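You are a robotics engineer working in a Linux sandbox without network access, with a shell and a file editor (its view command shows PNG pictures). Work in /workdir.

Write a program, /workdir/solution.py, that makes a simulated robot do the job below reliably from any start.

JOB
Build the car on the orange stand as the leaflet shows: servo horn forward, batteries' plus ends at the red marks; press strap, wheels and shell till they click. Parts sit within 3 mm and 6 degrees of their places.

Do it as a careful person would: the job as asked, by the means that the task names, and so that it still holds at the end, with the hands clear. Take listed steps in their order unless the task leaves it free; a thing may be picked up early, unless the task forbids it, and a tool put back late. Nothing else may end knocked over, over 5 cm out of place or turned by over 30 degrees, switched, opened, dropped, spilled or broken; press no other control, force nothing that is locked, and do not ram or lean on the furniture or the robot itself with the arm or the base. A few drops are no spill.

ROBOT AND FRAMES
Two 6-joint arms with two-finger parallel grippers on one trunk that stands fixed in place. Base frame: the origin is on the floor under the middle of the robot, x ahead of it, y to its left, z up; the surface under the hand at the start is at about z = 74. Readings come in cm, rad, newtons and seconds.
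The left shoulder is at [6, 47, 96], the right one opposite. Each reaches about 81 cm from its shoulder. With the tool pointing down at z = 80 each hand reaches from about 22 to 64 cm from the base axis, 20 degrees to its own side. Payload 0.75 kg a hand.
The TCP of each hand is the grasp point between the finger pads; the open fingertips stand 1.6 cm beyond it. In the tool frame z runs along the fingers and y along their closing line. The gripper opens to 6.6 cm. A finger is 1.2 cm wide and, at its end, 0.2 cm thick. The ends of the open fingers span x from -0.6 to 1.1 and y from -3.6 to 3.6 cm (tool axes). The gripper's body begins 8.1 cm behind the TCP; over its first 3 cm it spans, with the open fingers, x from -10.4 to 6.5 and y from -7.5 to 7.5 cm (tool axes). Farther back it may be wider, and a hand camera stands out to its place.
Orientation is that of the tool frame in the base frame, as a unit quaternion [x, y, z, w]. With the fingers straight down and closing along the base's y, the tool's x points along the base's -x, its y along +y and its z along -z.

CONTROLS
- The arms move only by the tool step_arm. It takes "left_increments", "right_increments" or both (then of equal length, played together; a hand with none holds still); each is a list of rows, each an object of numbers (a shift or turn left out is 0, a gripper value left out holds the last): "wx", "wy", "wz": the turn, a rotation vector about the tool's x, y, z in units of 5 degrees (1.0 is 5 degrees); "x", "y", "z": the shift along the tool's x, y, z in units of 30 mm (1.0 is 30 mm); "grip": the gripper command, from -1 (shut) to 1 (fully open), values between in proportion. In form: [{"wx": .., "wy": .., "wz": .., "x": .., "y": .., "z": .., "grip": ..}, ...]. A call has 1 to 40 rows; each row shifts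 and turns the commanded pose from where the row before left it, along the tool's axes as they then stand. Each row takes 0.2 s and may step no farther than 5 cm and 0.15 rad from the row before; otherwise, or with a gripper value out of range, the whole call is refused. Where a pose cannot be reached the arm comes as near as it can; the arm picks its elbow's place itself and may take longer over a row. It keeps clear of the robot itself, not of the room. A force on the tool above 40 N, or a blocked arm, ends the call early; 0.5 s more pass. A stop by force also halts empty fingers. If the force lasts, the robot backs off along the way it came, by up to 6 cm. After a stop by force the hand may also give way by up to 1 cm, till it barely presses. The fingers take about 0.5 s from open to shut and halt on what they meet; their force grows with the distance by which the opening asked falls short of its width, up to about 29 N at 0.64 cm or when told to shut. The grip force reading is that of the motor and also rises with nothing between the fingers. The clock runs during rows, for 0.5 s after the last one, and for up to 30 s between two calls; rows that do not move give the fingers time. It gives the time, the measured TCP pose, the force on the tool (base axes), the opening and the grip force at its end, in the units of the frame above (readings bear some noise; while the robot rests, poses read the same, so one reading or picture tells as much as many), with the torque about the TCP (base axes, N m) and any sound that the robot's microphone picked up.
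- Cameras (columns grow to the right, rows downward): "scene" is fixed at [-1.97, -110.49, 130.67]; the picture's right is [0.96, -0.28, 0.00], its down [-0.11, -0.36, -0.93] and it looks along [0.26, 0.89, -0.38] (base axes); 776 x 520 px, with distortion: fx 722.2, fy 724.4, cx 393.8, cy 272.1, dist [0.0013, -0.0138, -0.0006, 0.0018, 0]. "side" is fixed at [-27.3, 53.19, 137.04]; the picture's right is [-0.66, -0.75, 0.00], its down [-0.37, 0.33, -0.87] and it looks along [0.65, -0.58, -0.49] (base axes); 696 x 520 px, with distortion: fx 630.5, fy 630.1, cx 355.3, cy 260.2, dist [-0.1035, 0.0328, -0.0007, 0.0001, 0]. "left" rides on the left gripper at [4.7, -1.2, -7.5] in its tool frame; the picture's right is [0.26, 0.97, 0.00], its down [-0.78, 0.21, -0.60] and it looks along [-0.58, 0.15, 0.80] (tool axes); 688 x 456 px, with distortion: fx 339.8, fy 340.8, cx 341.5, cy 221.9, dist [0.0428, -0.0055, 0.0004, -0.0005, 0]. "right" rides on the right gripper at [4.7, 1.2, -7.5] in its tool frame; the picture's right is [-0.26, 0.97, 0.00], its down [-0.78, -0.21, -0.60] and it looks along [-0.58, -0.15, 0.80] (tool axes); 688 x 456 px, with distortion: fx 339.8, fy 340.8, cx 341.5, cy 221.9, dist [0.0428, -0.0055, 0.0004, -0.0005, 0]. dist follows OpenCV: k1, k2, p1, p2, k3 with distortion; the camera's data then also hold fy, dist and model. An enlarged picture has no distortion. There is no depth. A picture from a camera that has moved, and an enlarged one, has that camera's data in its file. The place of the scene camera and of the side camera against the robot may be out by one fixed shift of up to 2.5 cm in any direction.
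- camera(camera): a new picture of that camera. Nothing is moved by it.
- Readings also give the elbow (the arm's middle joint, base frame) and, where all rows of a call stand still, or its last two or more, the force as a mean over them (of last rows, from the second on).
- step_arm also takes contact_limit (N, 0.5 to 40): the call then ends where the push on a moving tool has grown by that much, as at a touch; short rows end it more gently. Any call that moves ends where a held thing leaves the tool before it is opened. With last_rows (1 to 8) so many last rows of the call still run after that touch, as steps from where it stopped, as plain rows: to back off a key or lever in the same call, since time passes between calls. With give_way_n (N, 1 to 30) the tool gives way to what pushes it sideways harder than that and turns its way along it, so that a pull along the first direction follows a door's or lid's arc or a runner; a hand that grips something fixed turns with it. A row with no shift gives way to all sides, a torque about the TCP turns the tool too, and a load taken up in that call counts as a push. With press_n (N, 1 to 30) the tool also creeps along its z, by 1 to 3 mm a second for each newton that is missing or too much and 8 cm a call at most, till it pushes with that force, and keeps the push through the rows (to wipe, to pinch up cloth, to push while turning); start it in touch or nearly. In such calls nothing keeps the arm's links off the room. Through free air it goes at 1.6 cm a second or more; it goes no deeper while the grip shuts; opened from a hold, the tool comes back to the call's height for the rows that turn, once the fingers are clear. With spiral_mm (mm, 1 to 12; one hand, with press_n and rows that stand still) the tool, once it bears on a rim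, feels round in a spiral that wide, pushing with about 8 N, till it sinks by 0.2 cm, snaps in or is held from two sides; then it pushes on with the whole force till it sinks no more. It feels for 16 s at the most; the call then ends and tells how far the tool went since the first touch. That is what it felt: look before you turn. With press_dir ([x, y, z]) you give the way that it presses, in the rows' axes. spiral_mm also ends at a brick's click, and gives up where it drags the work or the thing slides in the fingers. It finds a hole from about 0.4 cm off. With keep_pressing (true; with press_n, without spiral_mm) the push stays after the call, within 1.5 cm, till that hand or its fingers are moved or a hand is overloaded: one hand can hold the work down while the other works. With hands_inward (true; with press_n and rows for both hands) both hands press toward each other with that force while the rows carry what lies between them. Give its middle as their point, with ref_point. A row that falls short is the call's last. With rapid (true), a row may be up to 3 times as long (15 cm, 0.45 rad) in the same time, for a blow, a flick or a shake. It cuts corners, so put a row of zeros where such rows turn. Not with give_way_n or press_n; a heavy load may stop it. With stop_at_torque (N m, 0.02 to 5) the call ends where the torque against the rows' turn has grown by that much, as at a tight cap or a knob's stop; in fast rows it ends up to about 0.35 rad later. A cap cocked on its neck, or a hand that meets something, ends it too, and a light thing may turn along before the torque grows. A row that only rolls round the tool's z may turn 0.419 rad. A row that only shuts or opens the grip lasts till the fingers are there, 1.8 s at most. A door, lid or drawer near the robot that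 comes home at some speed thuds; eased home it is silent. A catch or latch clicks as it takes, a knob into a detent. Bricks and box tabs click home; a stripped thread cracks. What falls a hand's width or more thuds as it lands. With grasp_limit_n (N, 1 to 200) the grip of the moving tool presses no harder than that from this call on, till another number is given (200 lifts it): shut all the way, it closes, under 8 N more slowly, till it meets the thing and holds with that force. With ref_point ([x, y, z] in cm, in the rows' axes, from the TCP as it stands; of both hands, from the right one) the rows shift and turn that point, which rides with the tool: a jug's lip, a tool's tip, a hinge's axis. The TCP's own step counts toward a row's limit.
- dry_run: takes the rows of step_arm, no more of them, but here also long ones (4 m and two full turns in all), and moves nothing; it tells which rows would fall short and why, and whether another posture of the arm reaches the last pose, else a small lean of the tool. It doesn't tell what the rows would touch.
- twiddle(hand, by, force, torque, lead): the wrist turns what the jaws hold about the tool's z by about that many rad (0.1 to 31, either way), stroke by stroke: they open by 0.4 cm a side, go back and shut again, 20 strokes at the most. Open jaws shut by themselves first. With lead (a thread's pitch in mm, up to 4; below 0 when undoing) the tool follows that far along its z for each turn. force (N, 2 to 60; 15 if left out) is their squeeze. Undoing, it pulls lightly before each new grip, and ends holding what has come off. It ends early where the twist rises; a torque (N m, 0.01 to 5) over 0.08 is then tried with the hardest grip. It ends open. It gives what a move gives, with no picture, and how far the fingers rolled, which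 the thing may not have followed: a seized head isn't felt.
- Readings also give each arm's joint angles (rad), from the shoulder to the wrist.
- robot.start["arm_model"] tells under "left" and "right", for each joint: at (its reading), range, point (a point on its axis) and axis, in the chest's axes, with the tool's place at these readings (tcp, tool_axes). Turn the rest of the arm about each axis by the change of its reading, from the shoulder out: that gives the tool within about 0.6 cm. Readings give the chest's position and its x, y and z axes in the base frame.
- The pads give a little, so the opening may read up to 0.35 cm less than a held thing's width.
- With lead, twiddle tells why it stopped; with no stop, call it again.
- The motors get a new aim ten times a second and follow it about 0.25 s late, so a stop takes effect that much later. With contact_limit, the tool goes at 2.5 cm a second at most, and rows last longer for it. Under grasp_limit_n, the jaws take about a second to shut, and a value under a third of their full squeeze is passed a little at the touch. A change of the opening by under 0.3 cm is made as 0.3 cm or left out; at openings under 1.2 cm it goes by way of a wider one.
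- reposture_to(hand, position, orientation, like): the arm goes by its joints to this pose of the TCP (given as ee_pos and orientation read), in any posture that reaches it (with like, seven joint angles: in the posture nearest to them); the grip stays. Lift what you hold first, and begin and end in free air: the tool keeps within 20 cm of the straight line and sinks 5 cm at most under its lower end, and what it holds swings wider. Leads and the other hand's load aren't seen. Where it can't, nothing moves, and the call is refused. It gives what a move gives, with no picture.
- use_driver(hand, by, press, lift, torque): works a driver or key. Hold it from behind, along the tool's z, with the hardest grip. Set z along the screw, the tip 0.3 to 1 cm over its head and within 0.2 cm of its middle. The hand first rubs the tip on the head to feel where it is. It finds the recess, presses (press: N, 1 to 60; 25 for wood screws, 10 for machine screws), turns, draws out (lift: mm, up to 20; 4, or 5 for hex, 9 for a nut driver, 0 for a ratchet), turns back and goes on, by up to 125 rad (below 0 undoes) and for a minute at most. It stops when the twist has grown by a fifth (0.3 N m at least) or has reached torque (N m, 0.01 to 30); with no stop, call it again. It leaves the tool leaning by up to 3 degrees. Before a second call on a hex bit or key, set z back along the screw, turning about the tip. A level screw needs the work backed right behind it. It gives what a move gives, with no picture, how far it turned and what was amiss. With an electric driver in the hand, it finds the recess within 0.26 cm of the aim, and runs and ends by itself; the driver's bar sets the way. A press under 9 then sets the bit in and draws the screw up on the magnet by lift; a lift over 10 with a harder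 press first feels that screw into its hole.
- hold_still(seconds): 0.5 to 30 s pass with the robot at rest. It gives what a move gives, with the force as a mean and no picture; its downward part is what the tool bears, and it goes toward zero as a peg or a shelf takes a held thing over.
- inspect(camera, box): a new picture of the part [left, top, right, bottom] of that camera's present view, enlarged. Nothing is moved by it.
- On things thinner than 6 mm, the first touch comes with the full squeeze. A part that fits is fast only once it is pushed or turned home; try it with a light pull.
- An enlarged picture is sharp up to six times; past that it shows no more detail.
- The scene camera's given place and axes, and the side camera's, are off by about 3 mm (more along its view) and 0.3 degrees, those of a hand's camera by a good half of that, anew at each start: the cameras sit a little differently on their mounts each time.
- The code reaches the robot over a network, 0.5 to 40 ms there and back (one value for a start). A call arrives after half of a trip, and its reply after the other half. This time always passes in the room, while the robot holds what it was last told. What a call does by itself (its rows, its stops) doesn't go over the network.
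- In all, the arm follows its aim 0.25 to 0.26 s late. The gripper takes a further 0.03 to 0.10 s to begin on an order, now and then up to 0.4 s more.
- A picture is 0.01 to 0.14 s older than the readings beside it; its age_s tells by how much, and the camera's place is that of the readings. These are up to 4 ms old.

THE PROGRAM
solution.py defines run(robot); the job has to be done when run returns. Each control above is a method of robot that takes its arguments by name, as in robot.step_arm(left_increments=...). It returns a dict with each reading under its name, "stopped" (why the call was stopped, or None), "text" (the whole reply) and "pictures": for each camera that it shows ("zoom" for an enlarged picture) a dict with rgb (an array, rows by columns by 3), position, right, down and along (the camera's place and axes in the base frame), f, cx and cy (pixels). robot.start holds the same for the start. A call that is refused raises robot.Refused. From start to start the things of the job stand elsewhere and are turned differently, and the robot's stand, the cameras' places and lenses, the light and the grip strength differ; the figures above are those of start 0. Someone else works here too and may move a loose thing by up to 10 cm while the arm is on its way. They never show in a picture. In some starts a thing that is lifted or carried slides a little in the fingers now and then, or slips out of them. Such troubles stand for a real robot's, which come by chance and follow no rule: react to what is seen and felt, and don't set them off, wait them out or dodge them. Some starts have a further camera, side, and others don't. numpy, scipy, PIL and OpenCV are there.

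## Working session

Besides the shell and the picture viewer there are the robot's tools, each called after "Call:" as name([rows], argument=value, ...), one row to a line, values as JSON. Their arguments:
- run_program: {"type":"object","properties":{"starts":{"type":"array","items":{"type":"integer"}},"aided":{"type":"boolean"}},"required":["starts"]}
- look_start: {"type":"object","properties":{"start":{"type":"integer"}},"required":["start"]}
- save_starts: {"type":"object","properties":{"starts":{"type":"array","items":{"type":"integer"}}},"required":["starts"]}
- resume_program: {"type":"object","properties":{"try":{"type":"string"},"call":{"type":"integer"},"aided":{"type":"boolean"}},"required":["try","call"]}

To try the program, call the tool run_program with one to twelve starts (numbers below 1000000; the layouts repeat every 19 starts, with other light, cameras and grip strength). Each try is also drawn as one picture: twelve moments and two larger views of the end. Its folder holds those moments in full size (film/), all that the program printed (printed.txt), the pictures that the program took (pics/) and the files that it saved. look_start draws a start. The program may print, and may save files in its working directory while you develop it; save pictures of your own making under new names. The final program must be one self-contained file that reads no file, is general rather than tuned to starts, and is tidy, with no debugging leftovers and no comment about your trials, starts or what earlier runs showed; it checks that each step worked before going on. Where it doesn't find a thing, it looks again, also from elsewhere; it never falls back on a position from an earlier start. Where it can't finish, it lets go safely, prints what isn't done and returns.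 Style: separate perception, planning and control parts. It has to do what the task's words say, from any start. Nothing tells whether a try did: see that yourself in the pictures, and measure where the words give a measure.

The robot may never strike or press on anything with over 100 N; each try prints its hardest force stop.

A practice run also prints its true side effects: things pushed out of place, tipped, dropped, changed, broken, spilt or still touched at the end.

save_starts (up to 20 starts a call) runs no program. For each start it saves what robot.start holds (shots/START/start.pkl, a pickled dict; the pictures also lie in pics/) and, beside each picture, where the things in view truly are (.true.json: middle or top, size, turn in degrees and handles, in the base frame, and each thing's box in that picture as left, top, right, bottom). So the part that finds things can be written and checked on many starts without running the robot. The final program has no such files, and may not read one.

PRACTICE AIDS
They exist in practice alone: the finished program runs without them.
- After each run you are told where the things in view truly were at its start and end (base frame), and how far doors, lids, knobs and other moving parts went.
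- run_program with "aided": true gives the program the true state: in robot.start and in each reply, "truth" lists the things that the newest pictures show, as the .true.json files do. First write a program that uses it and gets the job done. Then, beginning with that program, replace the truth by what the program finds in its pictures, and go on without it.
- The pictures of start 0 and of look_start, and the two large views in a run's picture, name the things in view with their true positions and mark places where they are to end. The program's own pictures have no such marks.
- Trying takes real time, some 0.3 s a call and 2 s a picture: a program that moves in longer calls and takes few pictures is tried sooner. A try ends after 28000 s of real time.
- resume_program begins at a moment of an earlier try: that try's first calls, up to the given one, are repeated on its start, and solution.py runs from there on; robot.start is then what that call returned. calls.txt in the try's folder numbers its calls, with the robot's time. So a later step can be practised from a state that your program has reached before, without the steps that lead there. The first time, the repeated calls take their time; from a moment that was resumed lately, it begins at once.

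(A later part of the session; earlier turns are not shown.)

```bash
cd /workdir; cat src/60_job.py
```

```text
class Hands:
    """Both arms. One works while the other is parked."""

    def __init__(self, robot, scene):
        self.arms = self.right, self.left = Arm(robot, "right"), Arm(robot, "left")
        self.scene = scene
        self.active = None

    @property
    def other(self):
        return self.left if self.active is self.right else self.right

    def use(self, arm):
        if self.active is not arm:
            if self.active is not None:
                self.park()
                arm.read(self.active.reply)
            self.active = arm
            arm.sync()

    def park(self):
        self.travel(self.active, pointing_down((30, self.active.sign * 46, TABLE_Z + 23)))

    def travel(self, arm, goal, load=None, opening=None):
        """Goes to a tool pose round everything known; `load` is the part in the hand."""
        self.use(arm)
        points = hand_points(max(arm.opening, opening or 0))
        if load is not None:
            points = np.vstack([points, carry(load.held, load.kind.shape.corners[::3])])
        path = route(arm, arm.tool, goal, points, self.scene.obstacles(load))
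        if path is None:
            raise Setback("there is no clear way for the hand")
        arm.follow(path, opening=opening)

    def look_at(self, arm, spot):
        """A view of the spot from some way off; None if the arm cannot get one."""
        tool = vantage(arm, np.asarray(spot, float), self.scene.obstacles())
        if tool is None:
            return None
        self.travel(arm, tool, opening=FULL_OPENING)
        return arm.look()[0]


# ======================================================================================
# Control: looking about
# ======================================================================================

class Scout:
    """Takes the hand cameras to where they can fill in the scene."""
    LOOKS = 12

    def __init__(self, hands):
        self.hands, self.scene = hands, hands.scene
        self.chance = np.random.default_rng(0)

    def survey(self):
        hands, scene = self.hands, self.scene
        for arm in hands.arms:
            arm.sync()
        for arm in hands.arms:
            arm.look()
            arm.follow(between(arm.joints, arm.calibration.joints(pointing_down((33, arm.sign * 34, TABLE_Z + 24)))))
            self.measure_fingers(arm)
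        hands.active = hands.left
        views = self.find_stand(hands.right) + self.find_stand(hands.left)
        scene.fixtures.append((LEAFLET, find_leaflet(views, scene.stand)))
        note("leaflet", (inverse(scene.stand) @ scene.fixtures[-1][1])[:2, 3], yaw_of(scene.fixtures[-1][1]) / DEG)  #D
        for view in views[::-1]:
            scene.note_mat(view)
            scene.note_racks(view)
        self.search(KINDS)
        front = hands.look_at(hands.active, carry(scene.stand, (-14, 4, -CHASSIS_HEIGHT)))
        if front is not None:
            scene.note_mat(front)

    @staticmethod
    def measure_fingers(arm):
        tips = [carry(arm.tool, list(itertools.product((-1.4, 1.1), sided(side, 3, 4.2), (-1.8, 0.4)))) for side in (-1, 1)]
        zooms = arm.look(*tips)[1:]
        for view in zooms:
            view.frame, view.hand = arm.calibration.mount, []
        mount, score = find_fingers(zooms, arm.opening)
        note("fingers", arm.side, difference(mount, arm.calibration.mount)[:3], score)  #D
        if score > 0.5:
            arm.calibration.mount = mount

    def find_stand(self, arm):
        """Finds the stand or, if the other arm has, makes this arm's count of the grid's squares agree with it."""
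        views, scene = [], self.scene
        spot = None if scene.stand is None else scene.stand[:3, 3]
        for y in (-16, -29, -4, 8, 21):
            if spot is None:
                self.hands.travel(arm, pointing_down((34, y, TABLE_Z + 24), lean=8 * DEG))
                views += arm.look()
                spot = next(iter(blobs(views[-1], "orange", TABLE_Z + 0.5, (6, 200), [])), None)
        for ahead, aside in ((-2, 5), (-2, 12), (-5, 0), (1, 8), (-5, 16)) if spot is not None else ():
            scene.fixtures.append((LEAFLET_ZONE, pose((*spot[:2], TABLE_Z))))
            wide = self.hands.look_at(arm, (spot[0] + ahead, spot[1] + arm.sign * aside, TABLE_Z + 3))
            scene.fixtures.pop()
            spots = [] if wide is None else blobs(wide, "orange", TABLE_Z + 0.5, (3, 200), [])
            if not spots:
                continue
            views.append(wide)
            spot = np.mean([other for other in spots if np.linalg.norm(other - spots[0]) < 12], axis=0)
            rough = recognise([wide], STAND, np.r_[spot[:2], TABLE_Z], [pose(CHASSIS_HEIGHT * Z)], [], finalists=4).frame
            prior = stiffness((1, 1, 0.03), np.array([0.1, 0.1, 3]) * DEG)
            seen = Sighting([arm.zoom(wide, carry(rough, STAND.corners))], STAND, rough, prior, [], 0.2)
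            note("stand", arm.side, seen)  #D
            if seen.beats(0.55, 0.5, 0.5):
                scene.stand = seen.frame if scene.stand is None else scene.stand
                shift = GRID * np.round((scene.stand - seen.frame)[:3, 3] / GRID)
                arm.calibration.origin += shift
                for view in views:
                    view.reframe(pose(shift))
                return views
        raise Setback("the stand is not to be seen")

    def identify(self, arm, wide, kind, spot, known=None):
        middle = spot if known is not None else self.scene.floor(spot) + Z
        reach = 1.5 * kind.shape.radius * np.array([1, 1, 0.5])
        return self.scene.identify(arm.zoom(wide, middle + reach * np.vstack([np.eye(3), -np.eye(3)])), kind, spot, known)

    def notice(self, arm, wide, kinds):
        """Adds to the scene the parts of these kinds that a view shows."""
        scene = self.scene
        scene.note_mat(wide)
        scene.note_racks(wide)
        for kind in kinds:
            ready = kind not in (BATTERIES, WHEELS) or scene.has_racks(kind)
            for spot in scene.spots(wide, kind)[:6] if ready and scene.missing(kind) else ():
                if scene.missing(kind) and not hidden(wide, spot[None], scene.shapes(), 0.3)[0]:
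                    scene.parts += filter(None, [self.identify(arm, wide, kind, spot)])

    def search(self, kinds, hint=None):
        """Looks where most is still unseen, near the hint first, until all parts of these kinds are found."""
        hands, scene = self.hands, self.scene
        centre, spread = (carry(scene.stand, (-4, 6, 0)), 24) if hint is None else (hint, 10)
        odds = scene.vacant() / (1 + (np.linalg.norm((scene.cells - centre)[..., :2], axis=-1) / spread) ** 2) ** 2
        odds *= 0.2 + 0.8 * cv2.dilate(scene.bare.astype(np.uint8), np.ones((21, 21), np.uint8))
        for _ in range(self.LOOKS):
            if not any(scene.missing(kind) for kind in kinds):
                return
            scores = cv2.blur(odds, (41, 21)) * np.where(scene.cells[..., 1] * hands.active.sign > -6, 1, 0.6)
            cell = np.unravel_index((scores * self.chance.uniform(0.9, 1, scores.shape)).argmax(), scores.shape)
            spot = scene.cells[cell]
            arm = hands.active if spot[1] * hands.active.sign > -6 else hands.other
            wide = hands.look_at(arm, spot)
            note(" search", [kind.name for kind in kinds if scene.missing(kind)], spot[:2], arm.side, wide is not None)  #D
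            odds *= 1 - 0.7 * np.exp(-(np.linalg.norm(scene.cells - spot, axis=-1) / 8) ** 2)
            if wide is not None:
                KEEP.append(("search", "motor", wide, pose(spot)))  #D
                self.notice(arm, wide, kinds)
                odds[scene.in_sight(wide)] *= 0.05

    def check_source(self, move):
        """Looks at the part from just above it. True if it lies about where the move expects it."""
        part = move.part
        wide = move.arm.look()[0]
        self.scene.note_mat(wide)
        found = self.identify(move.arm, wide, part.kind, part.middle, part)
        if found is None:
            return None
        part.frame, part.propped = found.frame, found.propped
        source = part.kind.twin_near(part.frame, move.source)
        change, move.source = difference(source, move.source), source
        return np.linalg.norm(change[:3]) < 1.0 and np.linalg.norm(change[3:]) < 12 * DEG

    @staticmethod
    def check_hold(move):
        """Measures how the part lies in the hand, and returns the views."""
        arm, part = move.arm, move.part
        if not arm.holds(move.grip):
            raise Setback(f"the {part.kind.name} has left the hand")
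        wide = arm.look()[0]
        tool = wide.frame @ inverse(arm.calibration.mount)
        wide.hand = [(finger_mask(move.grip.width), tool)]
        zoom = arm.zoom(wide, carry(tool @ part.held, 1.5 * part.kind.shape.corners))
        seen = find_held(zoom, part, tool)
        KEEP.append(("hold", part.kind.name, zoom, seen.frame, tool @ part.held))  #D
        change = difference(inverse(tool) @ seen.frame, part.held); note("  hold", change[:3], change[3:] / DEG, seen.edges, seen.colours, seen.visible)  #D
        if seen.edges < 0.45:
            raise Setback(f"the {part.kind.name} is not to be seen in the hand")
        part.held, part.frame = inverse(tool) @ seen.frame, seen.frame
        return [wide, zoom]

    def sight_seats(self, arm, parts):
        """Sights parts near their seats from here and from one side. Each view is set right by the stand in it."""
        scene, looks = self.scene, []
        for tool in (None, side_glance(arm, scene.obstacles())):
            if tool is not None:
                self.hands.travel(arm, tool)
            views = arm.look(*[carry(part.frame, 1.5 * part.kind.shape.corners) for part in parts])
            looks.append((scene.note_stand(views[:2]), views[1:]))
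        for stand, zooms in looks:
            for zoom in zooms:
                zoom.reframe(scene.stand @ inverse(stand))
        sightings = {part: scene.find_near([zooms[k] for _, zooms in looks], part) for k, part in enumerate(parts)}
        for k, part in enumerate(parts): KEEP.extend(("seat", part.kind.name, zooms[k], sightings[part].frame) for _, zooms in looks)  #D
        return sightings


# ======================================================================================
# Control: the job
# ======================================================================================

class Lost(Setback):
    """A part is not where it was thought to be."""

    def __init__(self, part):
        super().__init__(f"the {part.kind.name} is not where it was")
        self.part = part


class Builder:
    ATTEMPTS = 14
    PUSHES = 8, 11, 14, 17, 20, 24, 28
    FEELERS = 0.08 * np.array([[(0, 0), (0, 0), (1, 0), (-1, 0)], [(0, 0), (0, 1), (0, -1), (0, 0)],
                               [(0, 0), (1, 1), (-1, -1), (1, -1)], [(0, 0), (-1, 1), (2, 0), (-2, 0)]])

    def __init__(self, robot):
        self.scene = Scene()
        self.hands = Hands(robot, self.scene)
        self.scout = Scout(self.hands)
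        self.move = None

    def undone(self):
        return [step for step in STEPS if not any(part.step is step for part in self.scene.parts)]

    def build(self):
        """Works at the first step that is not done, until none is left."""
        self.scout.survey()
        attempts, setback = dict.fromkeys(STEPS, 0), None
        while self.undone():
            step = self.undone()[0]
            attempts[step] += 1
            if attempts[step] > self.ATTEMPTS:
                raise Setback(f"{step.title}: {setback or 'it does not sit right'}")
            try:
                if setback is not None:
                    self.recover(setback)
                setback = None
                self.advance(step)
            except Setback as trouble:
                note("!!", type(trouble).__name__, trouble, "call", len(TRACE))  #D
                setback = trouble

    def advance(self, step):
        """Makes one move towards a step, or goes on with the one that is under way."""
        if self.move is None:
            if not self.scene.loose(step.kind):
                self.scout.search([step.kind])
            move = plan_move(self.scene, step, self.hands.arms, self.hands.active)
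            if move is None:
                self.scene.parts = [part for part in self.scene.parts if part not in self.scene.loose(step.kind) or part.propped]
                raise Setback(f"no {step.kind.name} can be reached")
            note("##", step.title, move.arm.side, move.step is not None, "from", move.source[:3, 3], "to", move.target[:3, 3], "cost", move.cost, "call", len(TRACE))  #D
            self.pick(move)
        if self.move.step is None:
            self.set_down(self.move)
        else:
            self.fit(self.move)

    def recover(self, setback):
        """Gets the hand free after a setback. A part that is gone is sought; one that gives trouble twice is laid down."""
        arm, move = self.hands.active, self.move
        arm.sync()
        lost = setback.part if isinstance(setback, Lost) else None
        if move is not None and arm.holds(move.grip):
            move.mishaps += 1
            if move.mishaps > 1:
                self.give_up(move)
        elif move is not None:
            lost, self.move = move.part, None
            lost.frame, lost.held = arm.tool @ lost.held, None
        if arm.tool[2, 3] < TABLE_Z + CHASSIS_HEIGHT + 4:
            arm.slide(raised_pose(arm, arm.tool, 2.5))
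        if lost in self.scene.parts:
            self.scene.parts.remove(lost)
            self.scout.search([lost.kind], lost.middle)

    def give_up(self, move):
        """Turns a move into one that lays the part down again."""
        target = plan_put_down(self.scene, move)
        move.target, move.step = move.source if target is None else target, None

    # ---- taking a part and putting it down

    def pick(self, move):
        arm, part, grip = move.arm, move.part, move.grip
        self.hands.travel(arm, move.source @ grip.frame @ pose(-3.5 * Z), opening=FULL_OPENING)
        there = self.scout.check_source(move)
        if there is None:
            raise Lost(part)
        if not there:
            raise Setback(f"the {part.kind.name} has moved")
        tool = move.source @ grip.frame
        opening = widest_opening(tool, grip, self.scene.obstacles(part))
        arm.slide(tool @ pose(-2.3 * Z), opening)
        approach = Approach(arm, tool, -tool[:3, 2])
        approach.rehearse(1.2)
        for tries_left in (2, 1, 0):
            if not approach.settle(np.array([0.15, min(0.12, (opening - grip.width) / 3), 0.1]) + 0.02 * (2 - tries_left)) and tries_left:
                continue
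            arm.set_opening(0)
            note("  grasp", arm.opening, grip.width, "from", opening, approach.error @ tool[:3, :3])  #D
            if not arm.holds(grip):
                arm.set_opening(opening)
                raise Setback(f"the fingers missed the {part.kind.name}")
            if approach.gap > -0.14 or not tries_left:
                break
            arm.set_opening(opening)
        offset = difference(inverse(arm.tool) @ move.source, inverse(grip.frame)) * (1, 0, 1, 0, 1, 0)
        part.held, self.move = nudged(inverse(grip.frame), offset), move
        arm.slide(raised_pose(arm, arm.tool, 2.2))

    def let_go(self, move):
        arm, part = move.arm, move.part
        part.frame, part.held, self.move = arm.tool @ part.held, None, None
        arm.set_opening(max(arm.opening + 0.33, widest_opening(arm.tool, move.grip, self.scene.obstacles(part), LET_GO, part.kind.berth)))
        arm.slide(raised_pose(arm, arm.tool, 3.0))
        arm.set_opening(FULL_OPENING)

    def set_down(self, move):
        arm, part = move.arm, move.part
        self.hands.travel(arm, raised_pose(arm, move.target @ inverse(part.held), 2.3), part)
        self.scout.check_hold(move)
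        approach = Approach(arm, move.target @ inverse(part.held), Z)
        approach.rehearse(1.2)
        approach.settle(0.2)
        part.propped = part.propped and part.kind.misfit(move.target, move.source) < 0.6
        self.let_go(move)

    # ---- fitting a part

    def fit(self, move):
        arm, part, step, kind = move.arm, move.part, move.step, move.part.kind
        entry = self.scene.stand[:3, :3] @ step.entry
        hover = shifted(move.target @ inverse(part.held), (kind.lead + 0.45) * entry)
        self.hands.travel(arm, raised_pose(arm, hover, 1.5), part)
        for feelers in self.FEELERS:
            arm.slide(shifted(move.target @ inverse(part.held), (kind.lead + 0.45) * entry))
            stand = self.scene.note_stand(self.scout.check_hold(move))
            move.target = kind.twin_near(stand @ step.release, move.target)
            approach = Approach(arm, move.target @ inverse(part.held), entry)
            note("  room", hand_room(approach.goal, move.grip.width, self.scene.obstacles(part)), strain(arm, approach.goal))  #D
            if hand_room(approach.goal, move.grip.width, self.scene.obstacles(part)) < kind.berth - 0.14 or strain(arm, approach.goal) == np.inf:
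                break
            arm.heard = ""
            approach.rehearse(kind.lead + 0.1)
            if self.peck(move, approach, feelers) if kind.poise is None else self.lay_in(move, approach):
                self.let_go(move)
                return self.confirm(arm, part, step)
            approach.stroke(kind.lead + 1.2, kind.lead + 0.5)
        move.mishaps += 1
        raise Setback(f"the {kind.name} does not go in")

    def peck(self, move, approach, feelers):
        """Pecks round the seat until the part is in its mouth, and takes it home. False if it would not go."""
        arm, kind, entry = move.arm, move.part.kind, approach.back
        sideways = np.array([self.scene.stand[:3, 0], np.cross(entry, self.scene.stand[:3, 0])])
        for feeler in feelers:
            try:
                approach.rehearse(kind.lead + 0.1)
                approach.stroke(kind.lead + 1.2, kind.mouth / 3, feeler @ sideways)
                note("    peck", approach.error, approach.misses[-2:])  #D
                arm.push(-5 * entry)
                note("    push", approach.error, arm.reply[arm.side + "_force"], arm.heard)  #D
                for force in self.PUSHES if kind.clicks and approach.gap < kind.mouth else ():
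                    if not arm.clicked:
                        arm.push(-force * entry)
                        note("    press", force, approach.error, arm.reply[arm.side + "_force"], arm.heard)  #D
            except Interrupted as stop:
                note("    stop", stop)  #D
                if not arm.holds(move.grip):
                    raise
                arm.sync()
            arm.hold()
            if arm.clicked or approach.gap < kind.mouth and (not kind.clicks or self.is_fast(approach)):
                return True
        return False

    @staticmethod
    def is_fast(approach):
        """Tries with a light pull whether a part that gave no click holds all the same."""
        deepest = approach.gap
        approach.arm.stroke(shifted(approach.arm.tool, 0.7 * approach.back))
        note("    pull", approach.error)  #D
        approach.arm.hold()
        return approach.gap < min(deepest, 0.15) + 0.15

    @staticmethod
    def lay_in(move, approach):
        """Lowers a tilted part into its bay and eases its low end against the stop there. False if it did not get there."""
        arm, heel = move.arm, -unit(move.target[:3, 0] * (1, 1, 0))
        for _ in range(2):
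            if not approach.settle((0.1, 0.1, 0.15), 4):
                continue
            for force in (3, 5, 7):
                if force < 7 or approach.error @ heel < 0.12:
                    arm.push(force * heel)
                    note("    heel", force, approach.error @ np.c_[heel, np.cross(Z, heel), Z])  #D
            arm.hold()
            along, across, above = approach.error @ np.c_[heel, np.cross(Z, heel), Z]
            note("    laid", along, across, above)  #D
            if 0.03 < along < 0.38 and abs(across) < 0.12 and -0.14 < above < 0.26:
                return True
        return False

    def confirm(self, arm, part, step):
        """Unless it has clicked, looks at the part just fitted and at its fellows. One that is not right counts as loose."""
        scene, kind = self.scene, part.kind
        part.step, part.frame, part.propped = step, scene.stand @ step.seat, True
        if arm.clicked:
            return
        fellows = [other for other in scene.parts if other.kind is kind and other.step and not kind.clicks and other is not part]
        for other, seen in self.scout.sight_seats(arm, [part] + fellows).items():
            note("  seated", other.step.title, (inverse(scene.stand) @ seen.frame)[:3, 3] - other.step.seat[:3, 3], kind.misfit(seen.frame, other.frame), seen.edges, seen.colours, seen.visible, TRUTH(other))  #D
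            if seen.visible < 0.15:
                continue
            if not seen.beats(0.5, 0.2, 0.15):
                scene.parts.remove(other)
            elif kind.misfit(seen.frame, other.frame) > kind.play:
                other.step, other.frame = None, seen.frame

    def withdraw(self):
        """Lays down whatever is in the hand, and gets the hands clear."""
        if self.move is not None:
            self.give_up(self.move)
            self.set_down(self.move)
        if self.hands.active is not None:
            self.hands.park()


def run(robot):
    builder = Builder(robot)
    for task in (builder.build, builder.withdraw):
        try:
            task()
        except (Setback, robot.Refused) as trouble:
            print("Stopped:", trouble)
    undone = [step.title for step in builder.undone()]
    print("Not done: " + ", ".join(undone) if undone else "The car is built.")
    return builder  #D
```

```bash
cd /workdir; cp -r src dev/src_ctx6; cat dev/ld.py dev/x1.py dev/k.py dev/sm.py dev/ed.py dev/tr.py; ls runs | tail -12; ls runs/028_start102 runs/028_start102/film
```

```text
import glob,pickle,sys
_src=''.join(open(f).read() for f in sorted(glob.glob('/workdir/src/*.py')))
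open('/tmp/sol_cur.py','w').write(_src)
exec(compile(_src,'/tmp/sol_cur.py','exec'))
np.set_printoptions(suppress=True,linewidth=220,precision=2)
from xb import *
import traceback,ld,zlib
def dump(scene):
    pickle.dump((list(KEEP),TRACE,scene.stand,scene.bare),open('keep.pkl','wb'))
    open('log.txt','w').write('\n'.join(LOG)+'\n')
def run(robot):
    t=time.time();box=[]
    init=ld.Builder.__init__
    def wrapped(self,r): init(self,r);box.append(self)
    ld.Builder.__init__=wrapped
    class Spy:
        def __getattr__(self,name):
            f=getattr(real,name)
            if name!='camera': return f
            def g(**kw):
                r=f(**kw);LAST['truth']=r.get('truth');return r
            return g
    real,robot=robot,Spy()
    try: ld.run(robot)
    except Exception: note(traceback.format_exc());print(traceback.format_exc()[-300:])
    dump(box[0].scene)
    print('time',round(time.time()-t),'sim',box[0].hands.active.reply['t'],'moves',sum(l.startswith('##') for l in LOG),'setbacks',sum(l.startswith('!!') for l in LOG),'MB',__import__('resource').getrusage(0).ru_maxrss//1024)
from calib import *
from xb import unstrip
SH=dict(motor=MOTOR,strap=STRAP,servo=SERVO,battery=BATTERY,wheel=WHEEL,shell=SHELL)
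def load(run):
    K,T,S,*B=pickle.load(open(glob.glob(f'/workdir/runs/{run}/keep.pkl')[0],'rb'));out=[];load.bare=B
    for k in K:
        v=unstrip(k[2]);v.fingers=v.hand;v.hand=[];v.rgb=cv2.imdecode(v.rgb,1) if v.rgb.ndim<3 else v.rgb;out.append((k[0],k[1],v,*k[3:]))
    return out,T,S
if __name__=='__main__':
    K,T,S=load(sys.argv[1]);sel=eval('K['+sys.argv[2]+']') if ':' in sys.argv[2] else [k for k in K if k[0] in sys.argv[2] and (len(sys.argv)<4 or k[1] in sys.argv[3])]
    ims=[]
    for k in sel:
        im=draw(k[2],[(SH[k[1]],k[3])],gain=1.3);cv2.putText(im,f'{[id(x) for x in K].index(id(k))} {k[0]} {k[1]}',(5,25),0,0.9,(0,255,255),2);ims.append(im)
    c=2 if len(ims)<=4 else 3 if len(ims)<=9 else 4
    tile(ims,c,sc={2:.9,3:.7,4:.55}[c])
import sys,glob,re
for d in sorted(glob.glob(f'/workdir/runs/{sys.argv[1]}_start*'),key=lambda d:int(d.split('start')[1])):
    try: L=open(d+'/log.txt').read().split('\n')
    except Exception: print(d,'no log');continue
    out=[];
    for l in L:
        if l.startswith('##'):
            w=l.split();i=w.index('from');out.append(' '+(w[1][:3] if w[2] not in('strap','servo','shell') else w[2][:3])+w[i-2][0].upper()+('' if w[i-1]=='True' else '~'))
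        elif l.startswith('!!'): out.append('['+re.sub(r'^!! \w+ (the )?','',l)[:22]+' @'+l.split()[-1]+']')
        elif l.startswith('    peck'): out.append('p')
        elif l.startswith('    laid'): out.append('l')
        elif l.startswith('  hold'): out.append('h')
        elif l.startswith('  grasp'): out.append('g')
        elif l.startswith('    pull'): out.append('u')
        elif l.startswith('    stop'): out.append('S')
        elif 'Traceback' in l: out.append(' CRASH')
    print(d.split('start')[1],''.join(out).replace('gh',':'))
def sub(path, old, new):
    path='/workdir/src/'+path
    s=open(path).read()
    assert s.count(old)==1, (path, s.count(old), old)
    open(path,'w').write(s.replace(old,new))
def cut(path, start, end, new):
    path='/workdir/src/'+path
    s=open(path).read()
    assert s.count(start)==1, (path, s.count(start), start)
    a=s.index(start);b=s.index(end,a+1) if end else len(s)
    open(path,'w').write(s[:a]+new+s[b:])
from k import *
K,T,S=load(sys.argv[1]);a,b=int(sys.argv[2]),int(sys.argv[3])
Si=inverse(S)
for i in range(a,min(b,len(T))):
    side,rows,opt,r,aim,tool=T[i]
    L=Si@tool
    rd=pose(r[side+'_ee_pos'],Rotation.from_quat(r[side+'_orientation']).as_matrix())
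    print(i,side[0],len(rows),'t%.0f'%r['t'],L[:3,3].round(2),'z',L[:3,2].round(2),'aim-rd',(difference(aim,rd)/np.r_[1,1,1,DEG,DEG,DEG]).round(1),'F',r[side+'_force'],r[side+'_grip_width'],opt or '',r.get('heard',''),(r['stopped'] or '')[:0])
026_start4
026_start5
026_start7
026_start9
027_start100
027_start102
027_start96
027_start97
028_start102
028_start103
028_start105
028_start106
runs/028_start102:
calls.txt
film
film.png
keep.pkl
log.txt
pics
printed.txt
solution.py

runs/028_start102/film:
00_0s.png
01_55s.png
02_107s.png
03_173s.png
04_278s.png
05_452s.png
06_626s.png
07_864s.png
08_1075s.png
09_1331s.png
10_1563s.png
11_1838s.png
```

```bash
cd /workdir; cat runs/028_start102/log.txt | cut -c1-170 | awk 'NR>=1' | sed -n '1,400p' | grep -n "" | sed -n '120,330p'
```

```text
120:    settle [ 0.03 -0.09 -0.02]
121:    settle [-0.02 -0.13  0.01]
122:    settle [-0.05 -0.01 -0.02]
123:    settle [-0.06 -0.01 -0.02]
124:  grasp 0.91 1.04 from 2.84 [-0.05 -0.02 -0.02]
125:  hold [ 0.01  0.02 -0.02] [ 0.    0.59 -0.44] 0.81 0.57 0.97
126:  stand [-0.06 -0.04  0.01] 0.08 0.86
127:  room 0.34 0.58
128:    settle [ 0.08 -0.02 -0.04]
129:    settle [ 0.1  -0.01  0.  ]
130:    heel 3 [ 0.03 -0.05 -0.02]
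131:    heel 5 [ 0.22 -0.04 -0.04]
132:    laid 0.20 -0.04 -0.04
133:  stand [-0.02  0.01  0.02] 0.02 0.90
134:  stand [-0.01 -0.   -0.  ] 0.10 0.85
135:  seated battery in bay 2 [0.02 0.02 0.04] 0.08 0.95 0.58 1.00 [(0.7, 79.8, 90), (-0.7, 79.8, 90), (-2.1, 79.8, 90)]
136:  seated battery in bay 3 [-0.02  0.03 -0.01] 0.06 0.95 0.57 1.00 [(0.7, 79.8, 90), (-0.7, 79.8, 90), (-2.1, 79.8, 90)]
137:  seated battery in bay 1 [-0.03  0.   -0.05] 0.13 0.83 0.60 0.98 [(0.7, 79.8, 90), (-0.7, 79.8, 90), (-2.1, 79.8, 90)]
138:## battery in bay 4 right True from [ 44.03 -22.02  74.92] to [38.42  3.04 80.29] cost 1.52 call 197
139:   see battery [ 44.11 -22.04  74.92] yaw 0 up 1.00  0.95 0.67 1.00
140:    settle [-0.01  0.04  0.14]
141:    settle [0.09 0.05 0.03]
142:    settle [0.08 0.04 0.05]
143:  grasp 0.91 1.04 from 2.84 [0.09 0.03 0.04]
144:  hold [ 0.03  0.02 -0.03] [-0.01  0.8  -0.09] 0.81 0.27 0.98
145:  stand [0.01 0.02 0.02] 0.10 0.88
146:  room 0.35 0.77
147:    settle [-0.15  0.17 -0.08]
148:    settle [ 0.11 -0.06 -0.06]
149:    settle [ 0.05 -0.02 -0.  ]
150:    settle [ 0.05 -0.02 -0.  ]
151:    heel 3 [ 0.19 -0.03 -0.05]
152:    heel 5 [ 0.19  0.02 -0.31]
153:    laid 0.17 0.05 -0.36
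154:    settle [ 0.09 -0.12 -0.04]
155:    settle [-0.07  0.14 -0.17]
156:    settle [-0.06 -0.12 -0.07]
157:    settle [ 0.09 -0.21 -0.03]
158:  hold [ 0.04  0.   -0.09] [ 0.   -4.48 -0.08] 0.83 0.27 0.98
159:  stand [0.01 0.01 0.01] 0.05 0.90
160:  room 0.30 0.99
161:    settle [ 0.17 -0.16 -0.14]
162:    settle [ 0.18 -0.12  0.01]
163:    settle [-0.04  0.05 -0.03]
164:    settle [-0.04  0.05 -0.03]
165:    heel 3 [ 0.18  0.05 -0.23]
166:    heel 5 [ 0.18  0.06 -0.38]
167:    laid 0.16 0.06 -0.37
168:    settle [-0.11 -0.06  0.18]
169:    settle [ 0.15 -0.2  -0.03]
170:    settle [-0.15  0.16 -0.04]
171:    settle [ 0.09  0.07 -0.06]
172:    settle [ 0.09  0.06 -0.06]
173:    heel 3 [ 0.22 -0.13  0.04]
174:    heel 5 [ 0.22 -0.14  0.03]
175:    laid 0.21 -0.13 0.04
176:  hold [ 0.02  0.   -0.08] [-0.06 -3.5  -0.06] 0.87 0.54 0.99
177:  stand [0.   0.01 0.01] 0.06 0.91
178:  room 0.27 1.45
179:    settle [-0.07 -0.    0.  ]
180:    settle [-0.08 -0.01 -0.  ]
181:    heel 3 [ 0.2  -0.03 -0.08]
182:    heel 5 [ 0.22  0.   -0.27]
183:    laid 0.19 0.00 -0.27
184:    settle [ 0.05 -0.06 -0.06]
185:    settle [-0.01 -0.06 -0.06]
186:    heel 3 [ 0.2  -0.13  0.05]
187:    heel 5 [ 0.21 -0.13  0.05]
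188:    laid 0.20 -0.22 0.17
189:  hold [ 0.02 -0.   -0.03] [-0.06 -2.74  0.12] 0.89 0.65 0.99
190:  stand [0.   0.01 0.01] 0.05 0.94
191:  room 0.26 1.89
192:    settle [ 0.22 -0.17 -0.19]
193:    settle [ 0.05 -0.09 -0.03]
194:    settle [ 0.04 -0.1  -0.02]
195:    heel 3 [ 0.02 -0.1   0.03]
196:    heel 5 [ 0.09 -0.12  0.04]
197:    heel 7 [ 0.26 -0.12 -0.06]
198:    laid 0.24 -0.09 -0.14
199:  stand [-0.01  0.01  0.  ] 0.01 0.93
200:  stand [ 0.01  0.02 -0.  ] 0.11 0.90
201:  seated battery in bay 4 [ 0.02  0.04 -0.01] 0.10 0.93 0.55 1.00 [(0.6, 79.8, 90), (-0.7, 79.8, 90), (2.1, 79.8, 90), (-2.1, 79.8, 90)]
202:  seated battery in bay 2 [0.02 0.03 0.07] 0.10 0.98 0.70 0.99 [(0.6, 79.8, 90), (-0.7, 79.8, 90), (2.1, 79.8, 90), (-2.1, 79.8, 90)]
203:  seated battery in bay 3 [-0.04 -0.04  0.02] 0.08 0.97 0.67 1.00 [(0.6, 79.8, 90), (-0.7, 79.8, 90), (2.1, 79.8, 90), (-2.1, 79.8, 90)]
204:  seated battery in bay 1 [-0.    0.01  0.05] 0.10 0.98 0.78 0.98 [(0.6, 79.8, 90), (-0.7, 79.8, 90), (2.1, 79.8, 90), (-2.1, 79.8, 90)]
205:## front left wheel right True from [ 30.02 -13.71  75.63] to [34.59 -1.99 80.06] cost 1.05 call 293
206:   see wheel [ 29.98 -13.71  75.63] yaw -179 up 1.00  0.95 0.99 1.00
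207:   spokes 1.44 4.23
208:    settle [-0.02 -0.   -0.04]
209:    settle [-0.07 -0.   -0.04]
210:  grasp 2.40 2.48 from 4.28 [-0.08  0.02 -0.05]
211:  hold [-0.03 -0.01  0.06] [0.07 0.95 0.67] 0.95 0.66 0.98
212:  stand [-0.03  0.01 -0.06] 0.43 0.78
213:  room 0.16 1.02
214:    peck [ 0.02 -0.09  0.03] [array([-0.  ,  0.09,  0.19]), array([0.06, 0.04, 0.13])]
215:    push [ 0.03 -0.04  0.01] [-0.4, -4.4, 2.4] 
216:    press 8 [-0.01  0.05  0.  ] [-3.6, -13.9, 0.1] snap
217:## rear left wheel right True from [ 30.03 -18.31  75.63] to [44.01 -1.96 80.03] cost 0.38 call 316
218:   see wheel [ 29.99 -18.3   75.62] yaw -179 up 1.00  0.95 0.96 1.00
219:   spokes 1.40 4.32
220:    settle [0.11 0.03 0.11]
221:    settle [-0.04  0.02  0.04]
222:    settle [-0.03  0.02  0.03]
223:  grasp 2.40 2.48 from 4.28 [-0.01 -0.01  0.02]
224:  hold [ 0.01 -0.01  0.03] [0.06 0.37 0.91] 0.96 0.62 0.98
225:  stand [-0.03  0.01 -0.02] 0.19 0.72
226:  room 0.14 0.34
227:    peck [ 0.13 -0.58 -0.09] [array([0.03, 0.03, 0.02]), array([0.03, 0.02, 0.01])]
228:    push [ 0.07 -0.52 -0.02] [-10.6, -17.2, 0.7] 
229:    peck [ 0.05 -0.48 -0.03] [array([0.03, 0.02, 0.01]), array([-0.04, -0.01,  0.01])]
230:    push [ 0.03 -0.12  0.02] [14.2, 14.3, 1.6] 
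231:    press 8 [ 0.02 -0.09  0.02] [-2.0, -11.0, 0.0] 
232:    press 11 [-0.02  0.02  0.03] [-9.0, -21.1, 0.3] snap
233:## front right wheel left True from [29.98 15.67 75.63] to [34.55  4.01 80.03] cost 2.16 call 348
234:   see wheel [30.   15.72 75.63] yaw 0 up 1.00  0.91 0.98 1.00
235:   spokes 1.45 3.91
236:    settle [-0.04  0.02 -0.12]
237:    settle [-0.03  0.02 -0.04]
238:    settle [-0.03  0.02 -0.03]
239:  grasp 2.40 2.48 from 4.28 [-0.05 -0.01 -0.04]
240:  hold [-0.03  0.01 -0.04] [-0.03  1.41 -0.55] 0.98 0.74 0.98
241:  stand [ 0.05 -0.05 -0.04] -0.18 0.78
242:  room 0.06 1.03
243:    peck [ 0.    0.14 -0.  ] [array([-0.02, -0.08, -0.05]), array([-0.05, -0.08,  0.03])]
244:    push [0.01 0.12 0.01] [-5.4, 14.8, -1.4] 
245:    press 8 [0.01 0.1  0.01] [-3.6, 13.0, 1.3] 
246:    press 11 [-0.01 -0.02  0.02] [-5.4, 17.0, 0.7] snap
247:## rear right wheel left True from [29.98 20.27 75.63] to [44.01  4.01 80.01] cost 0.38 call 375
248:   see wheel [30.01 20.3  75.63] yaw 0 up 1.00  0.95 0.98 1.00
249:   spokes 1.39 3.99
250:    settle [-0.04 -0.08  0.1 ]
251:    settle [ 0.04 -0.15  0.18]
252:    settle [-0.03  0.11 -0.04]
253:    settle [-0.    0.07 -0.05]
254:  grasp 2.40 2.48 from 4.28 [-0.05  0.11 -0.06]
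255:  hold [ 0.03  0.01 -0.02] [-0.02  0.83 -0.75] 0.98 0.73 0.98
256:  stand [-0.01 -0.04 -0.01] 0.08 0.73
257:  room 0.41 0.32
258:    peck [ 0.04  0.51 -0.01] [array([ 0.02, -0.08, -0.05]), array([-0.06, -0.07,  0.02])]
259:    push [0.02 0.47 0.02] [6.7, -2.4, 2.8] 
260:    peck [ 0.12  0.54 -0.01] [array([-0.06, -0.07,  0.02]), array([ 0.02, -0.07, -0.02])]
261:    push [-0.05  0.13  0.11] [-3.8, 8.6, -1.1] 
262:    press 8 [-0.03  0.11  0.12] [-5.9, 15.5, -2.0] 
263:    press 11 [-0.01 -0.02  0.12] [-0.7, 12.5, 1.7] snap
264:## body shell left True from [52.73 33.98 74.  ] to [39.18  0.99 79.22] cost 0.71 call 409
265:   see shell [52.75 33.95 74.  ] yaw -102 up 1.00  0.93 0.76 0.69
266:    settle [-0.1   0.1   0.03]
267:    settle [-0.1   0.09  0.05]
268:  grasp 4.58 4.63 from 6.43 [-0.11  0.09  0.03]
269:!! Interrupted stopped in row 23 (left hand): the held thing left the tool; the commanded pose is now the measured one call 421
270: search ['shell'] [35.   3.5] left True
271:   see shell [35.68 18.12 74.  ] yaw 63 up 1.00  0.23 0.65 0.69
272: search ['shell'] [26.  0.] left True
273: search ['shell'] [40.5 22. ] left True
274:   see shell [35.16 17.01 74.  ] yaw 67 up 1.00  0.44 0.34 0.57
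275: search ['shell'] [44. -5.] left True
276: search ['shell'] [32.  -5.5] left True
277: search ['shell'] [18.  -5.5] left True
278: search ['shell'] [44.5  9.5] left True
279:   see shell [34.45 19.15 74.  ] yaw -147 up 1.00  0.19 0.59 0.37
280: search ['shell'] [32.  21.5] left True
281:   see shell [35.66 16.6  74.  ] yaw 68 up 1.00  0.37 0.46 0.85
282: search ['shell'] [19.  -5.5] left True
283: search ['shell'] [69.  4.] left False
284: search ['shell'] [ 36.  -24.5] right True
285: search ['shell'] [ 24.  -21.5] right True
286: search ['shell'] [28.5  3.5] right True
287: search ['shell'] [37.5 21. ] left True
288:   see shell [35.79 16.69 74.  ] yaw 67 up 1.00  0.33 0.30 0.92
289: search ['shell'] [19. 12.] left True
290:   see shell [36.97 17.73 74.  ] yaw 69 up 1.00  0.25 0.46 1.00
291: search ['shell'] [18. 12.] left True
292:   see shell [36.98 17.78 74.  ] yaw 68 up 1.00  0.26 0.46 1.00
293: search ['shell'] [35.5 -5. ] left True
294:   see shell [34.12 19.48 74.  ] yaw 98 up 1.00  0.17 0.89 0.24
295: search ['shell'] [24.  30.5] left True
296:   see shell [36.45 16.99 74.  ] yaw -103 up 1.00  0.27 0.50 0.24
297: search ['shell'] [18.5  2.5] left True
298:   see shell [34.4 20.  74. ] yaw 124 up 1.00  0.27 0.79 0.42
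299: search ['shell'] [69.  5.] left False
300: search ['shell'] [ 35.5 -22.5] right True
301: search ['shell'] [ 18.5 -25.5] right True
302: search ['shell'] [ 69. -10.] right False
303: search ['shell'] [18.  2.] right True
304:   see shell [37.09 17.77 74.  ] yaw 51 up 1.00  0.00 0.84 0.17
305:!! Setback no shell can be reached call 447
306: search ['shell'] [27.   4.5] right True
307:   see shell [36.62 17.1  74.  ] yaw 42 up 1.00  0.00 0.86 0.16
308: search ['shell'] [37. 22.] left True
309:   see shell [29.89 14.05 74.  ] yaw 103 up 1.00  0.23 0.46 0.27
310: search ['shell'] [18.  18.5] left True
311:   see shell [35.92 17.01 74.  ] yaw 66 up 1.00  0.21 0.43 1.00
312: search ['shell'] [36.  -5.5] left True
313:   see shell [34.6  19.49 74.  ] yaw 91 up 1.00  0.13 0.95 0.19
314: search ['shell'] [18. 13.] left True
315:   see shell [36.97 17.78 74.  ] yaw 68 up 1.00  0.25 0.47 1.00
316: search ['shell'] [18.5 28.5] left True
317:   see shell [37.37 12.6  74.  ] yaw -94 up 1.00  0.58 0.72 0.25
318: search ['shell'] [69.  7.] left False
319: search ['shell'] [18.  9.] left True
320:   see shell [36.7  17.57 74.  ] yaw 59 up 1.00  0.20 0.43 1.00
321: search ['shell'] [44.  41.5] left True
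322: search ['shell'] [ 35.5 -21. ] right True
323: search ['shell'] [ 24. -26.] right True
324: search ['shell'] [ 69. -10.] right False
325:!! Setback no shell can be reached call 460
326: search ['shell'] [28.  4.] right True
327: search ['shell'] [37.5 21.5] left True
328:   see shell [30.43 14.07 74.  ] yaw 105 up 1.00  0.23 0.42 0.31
329: search ['shell'] [18.5 14. ] left True
330:   see shell [36.97 17.79 74.  ] yaw 68 up 1.00  0.22 0.47 1.00
```

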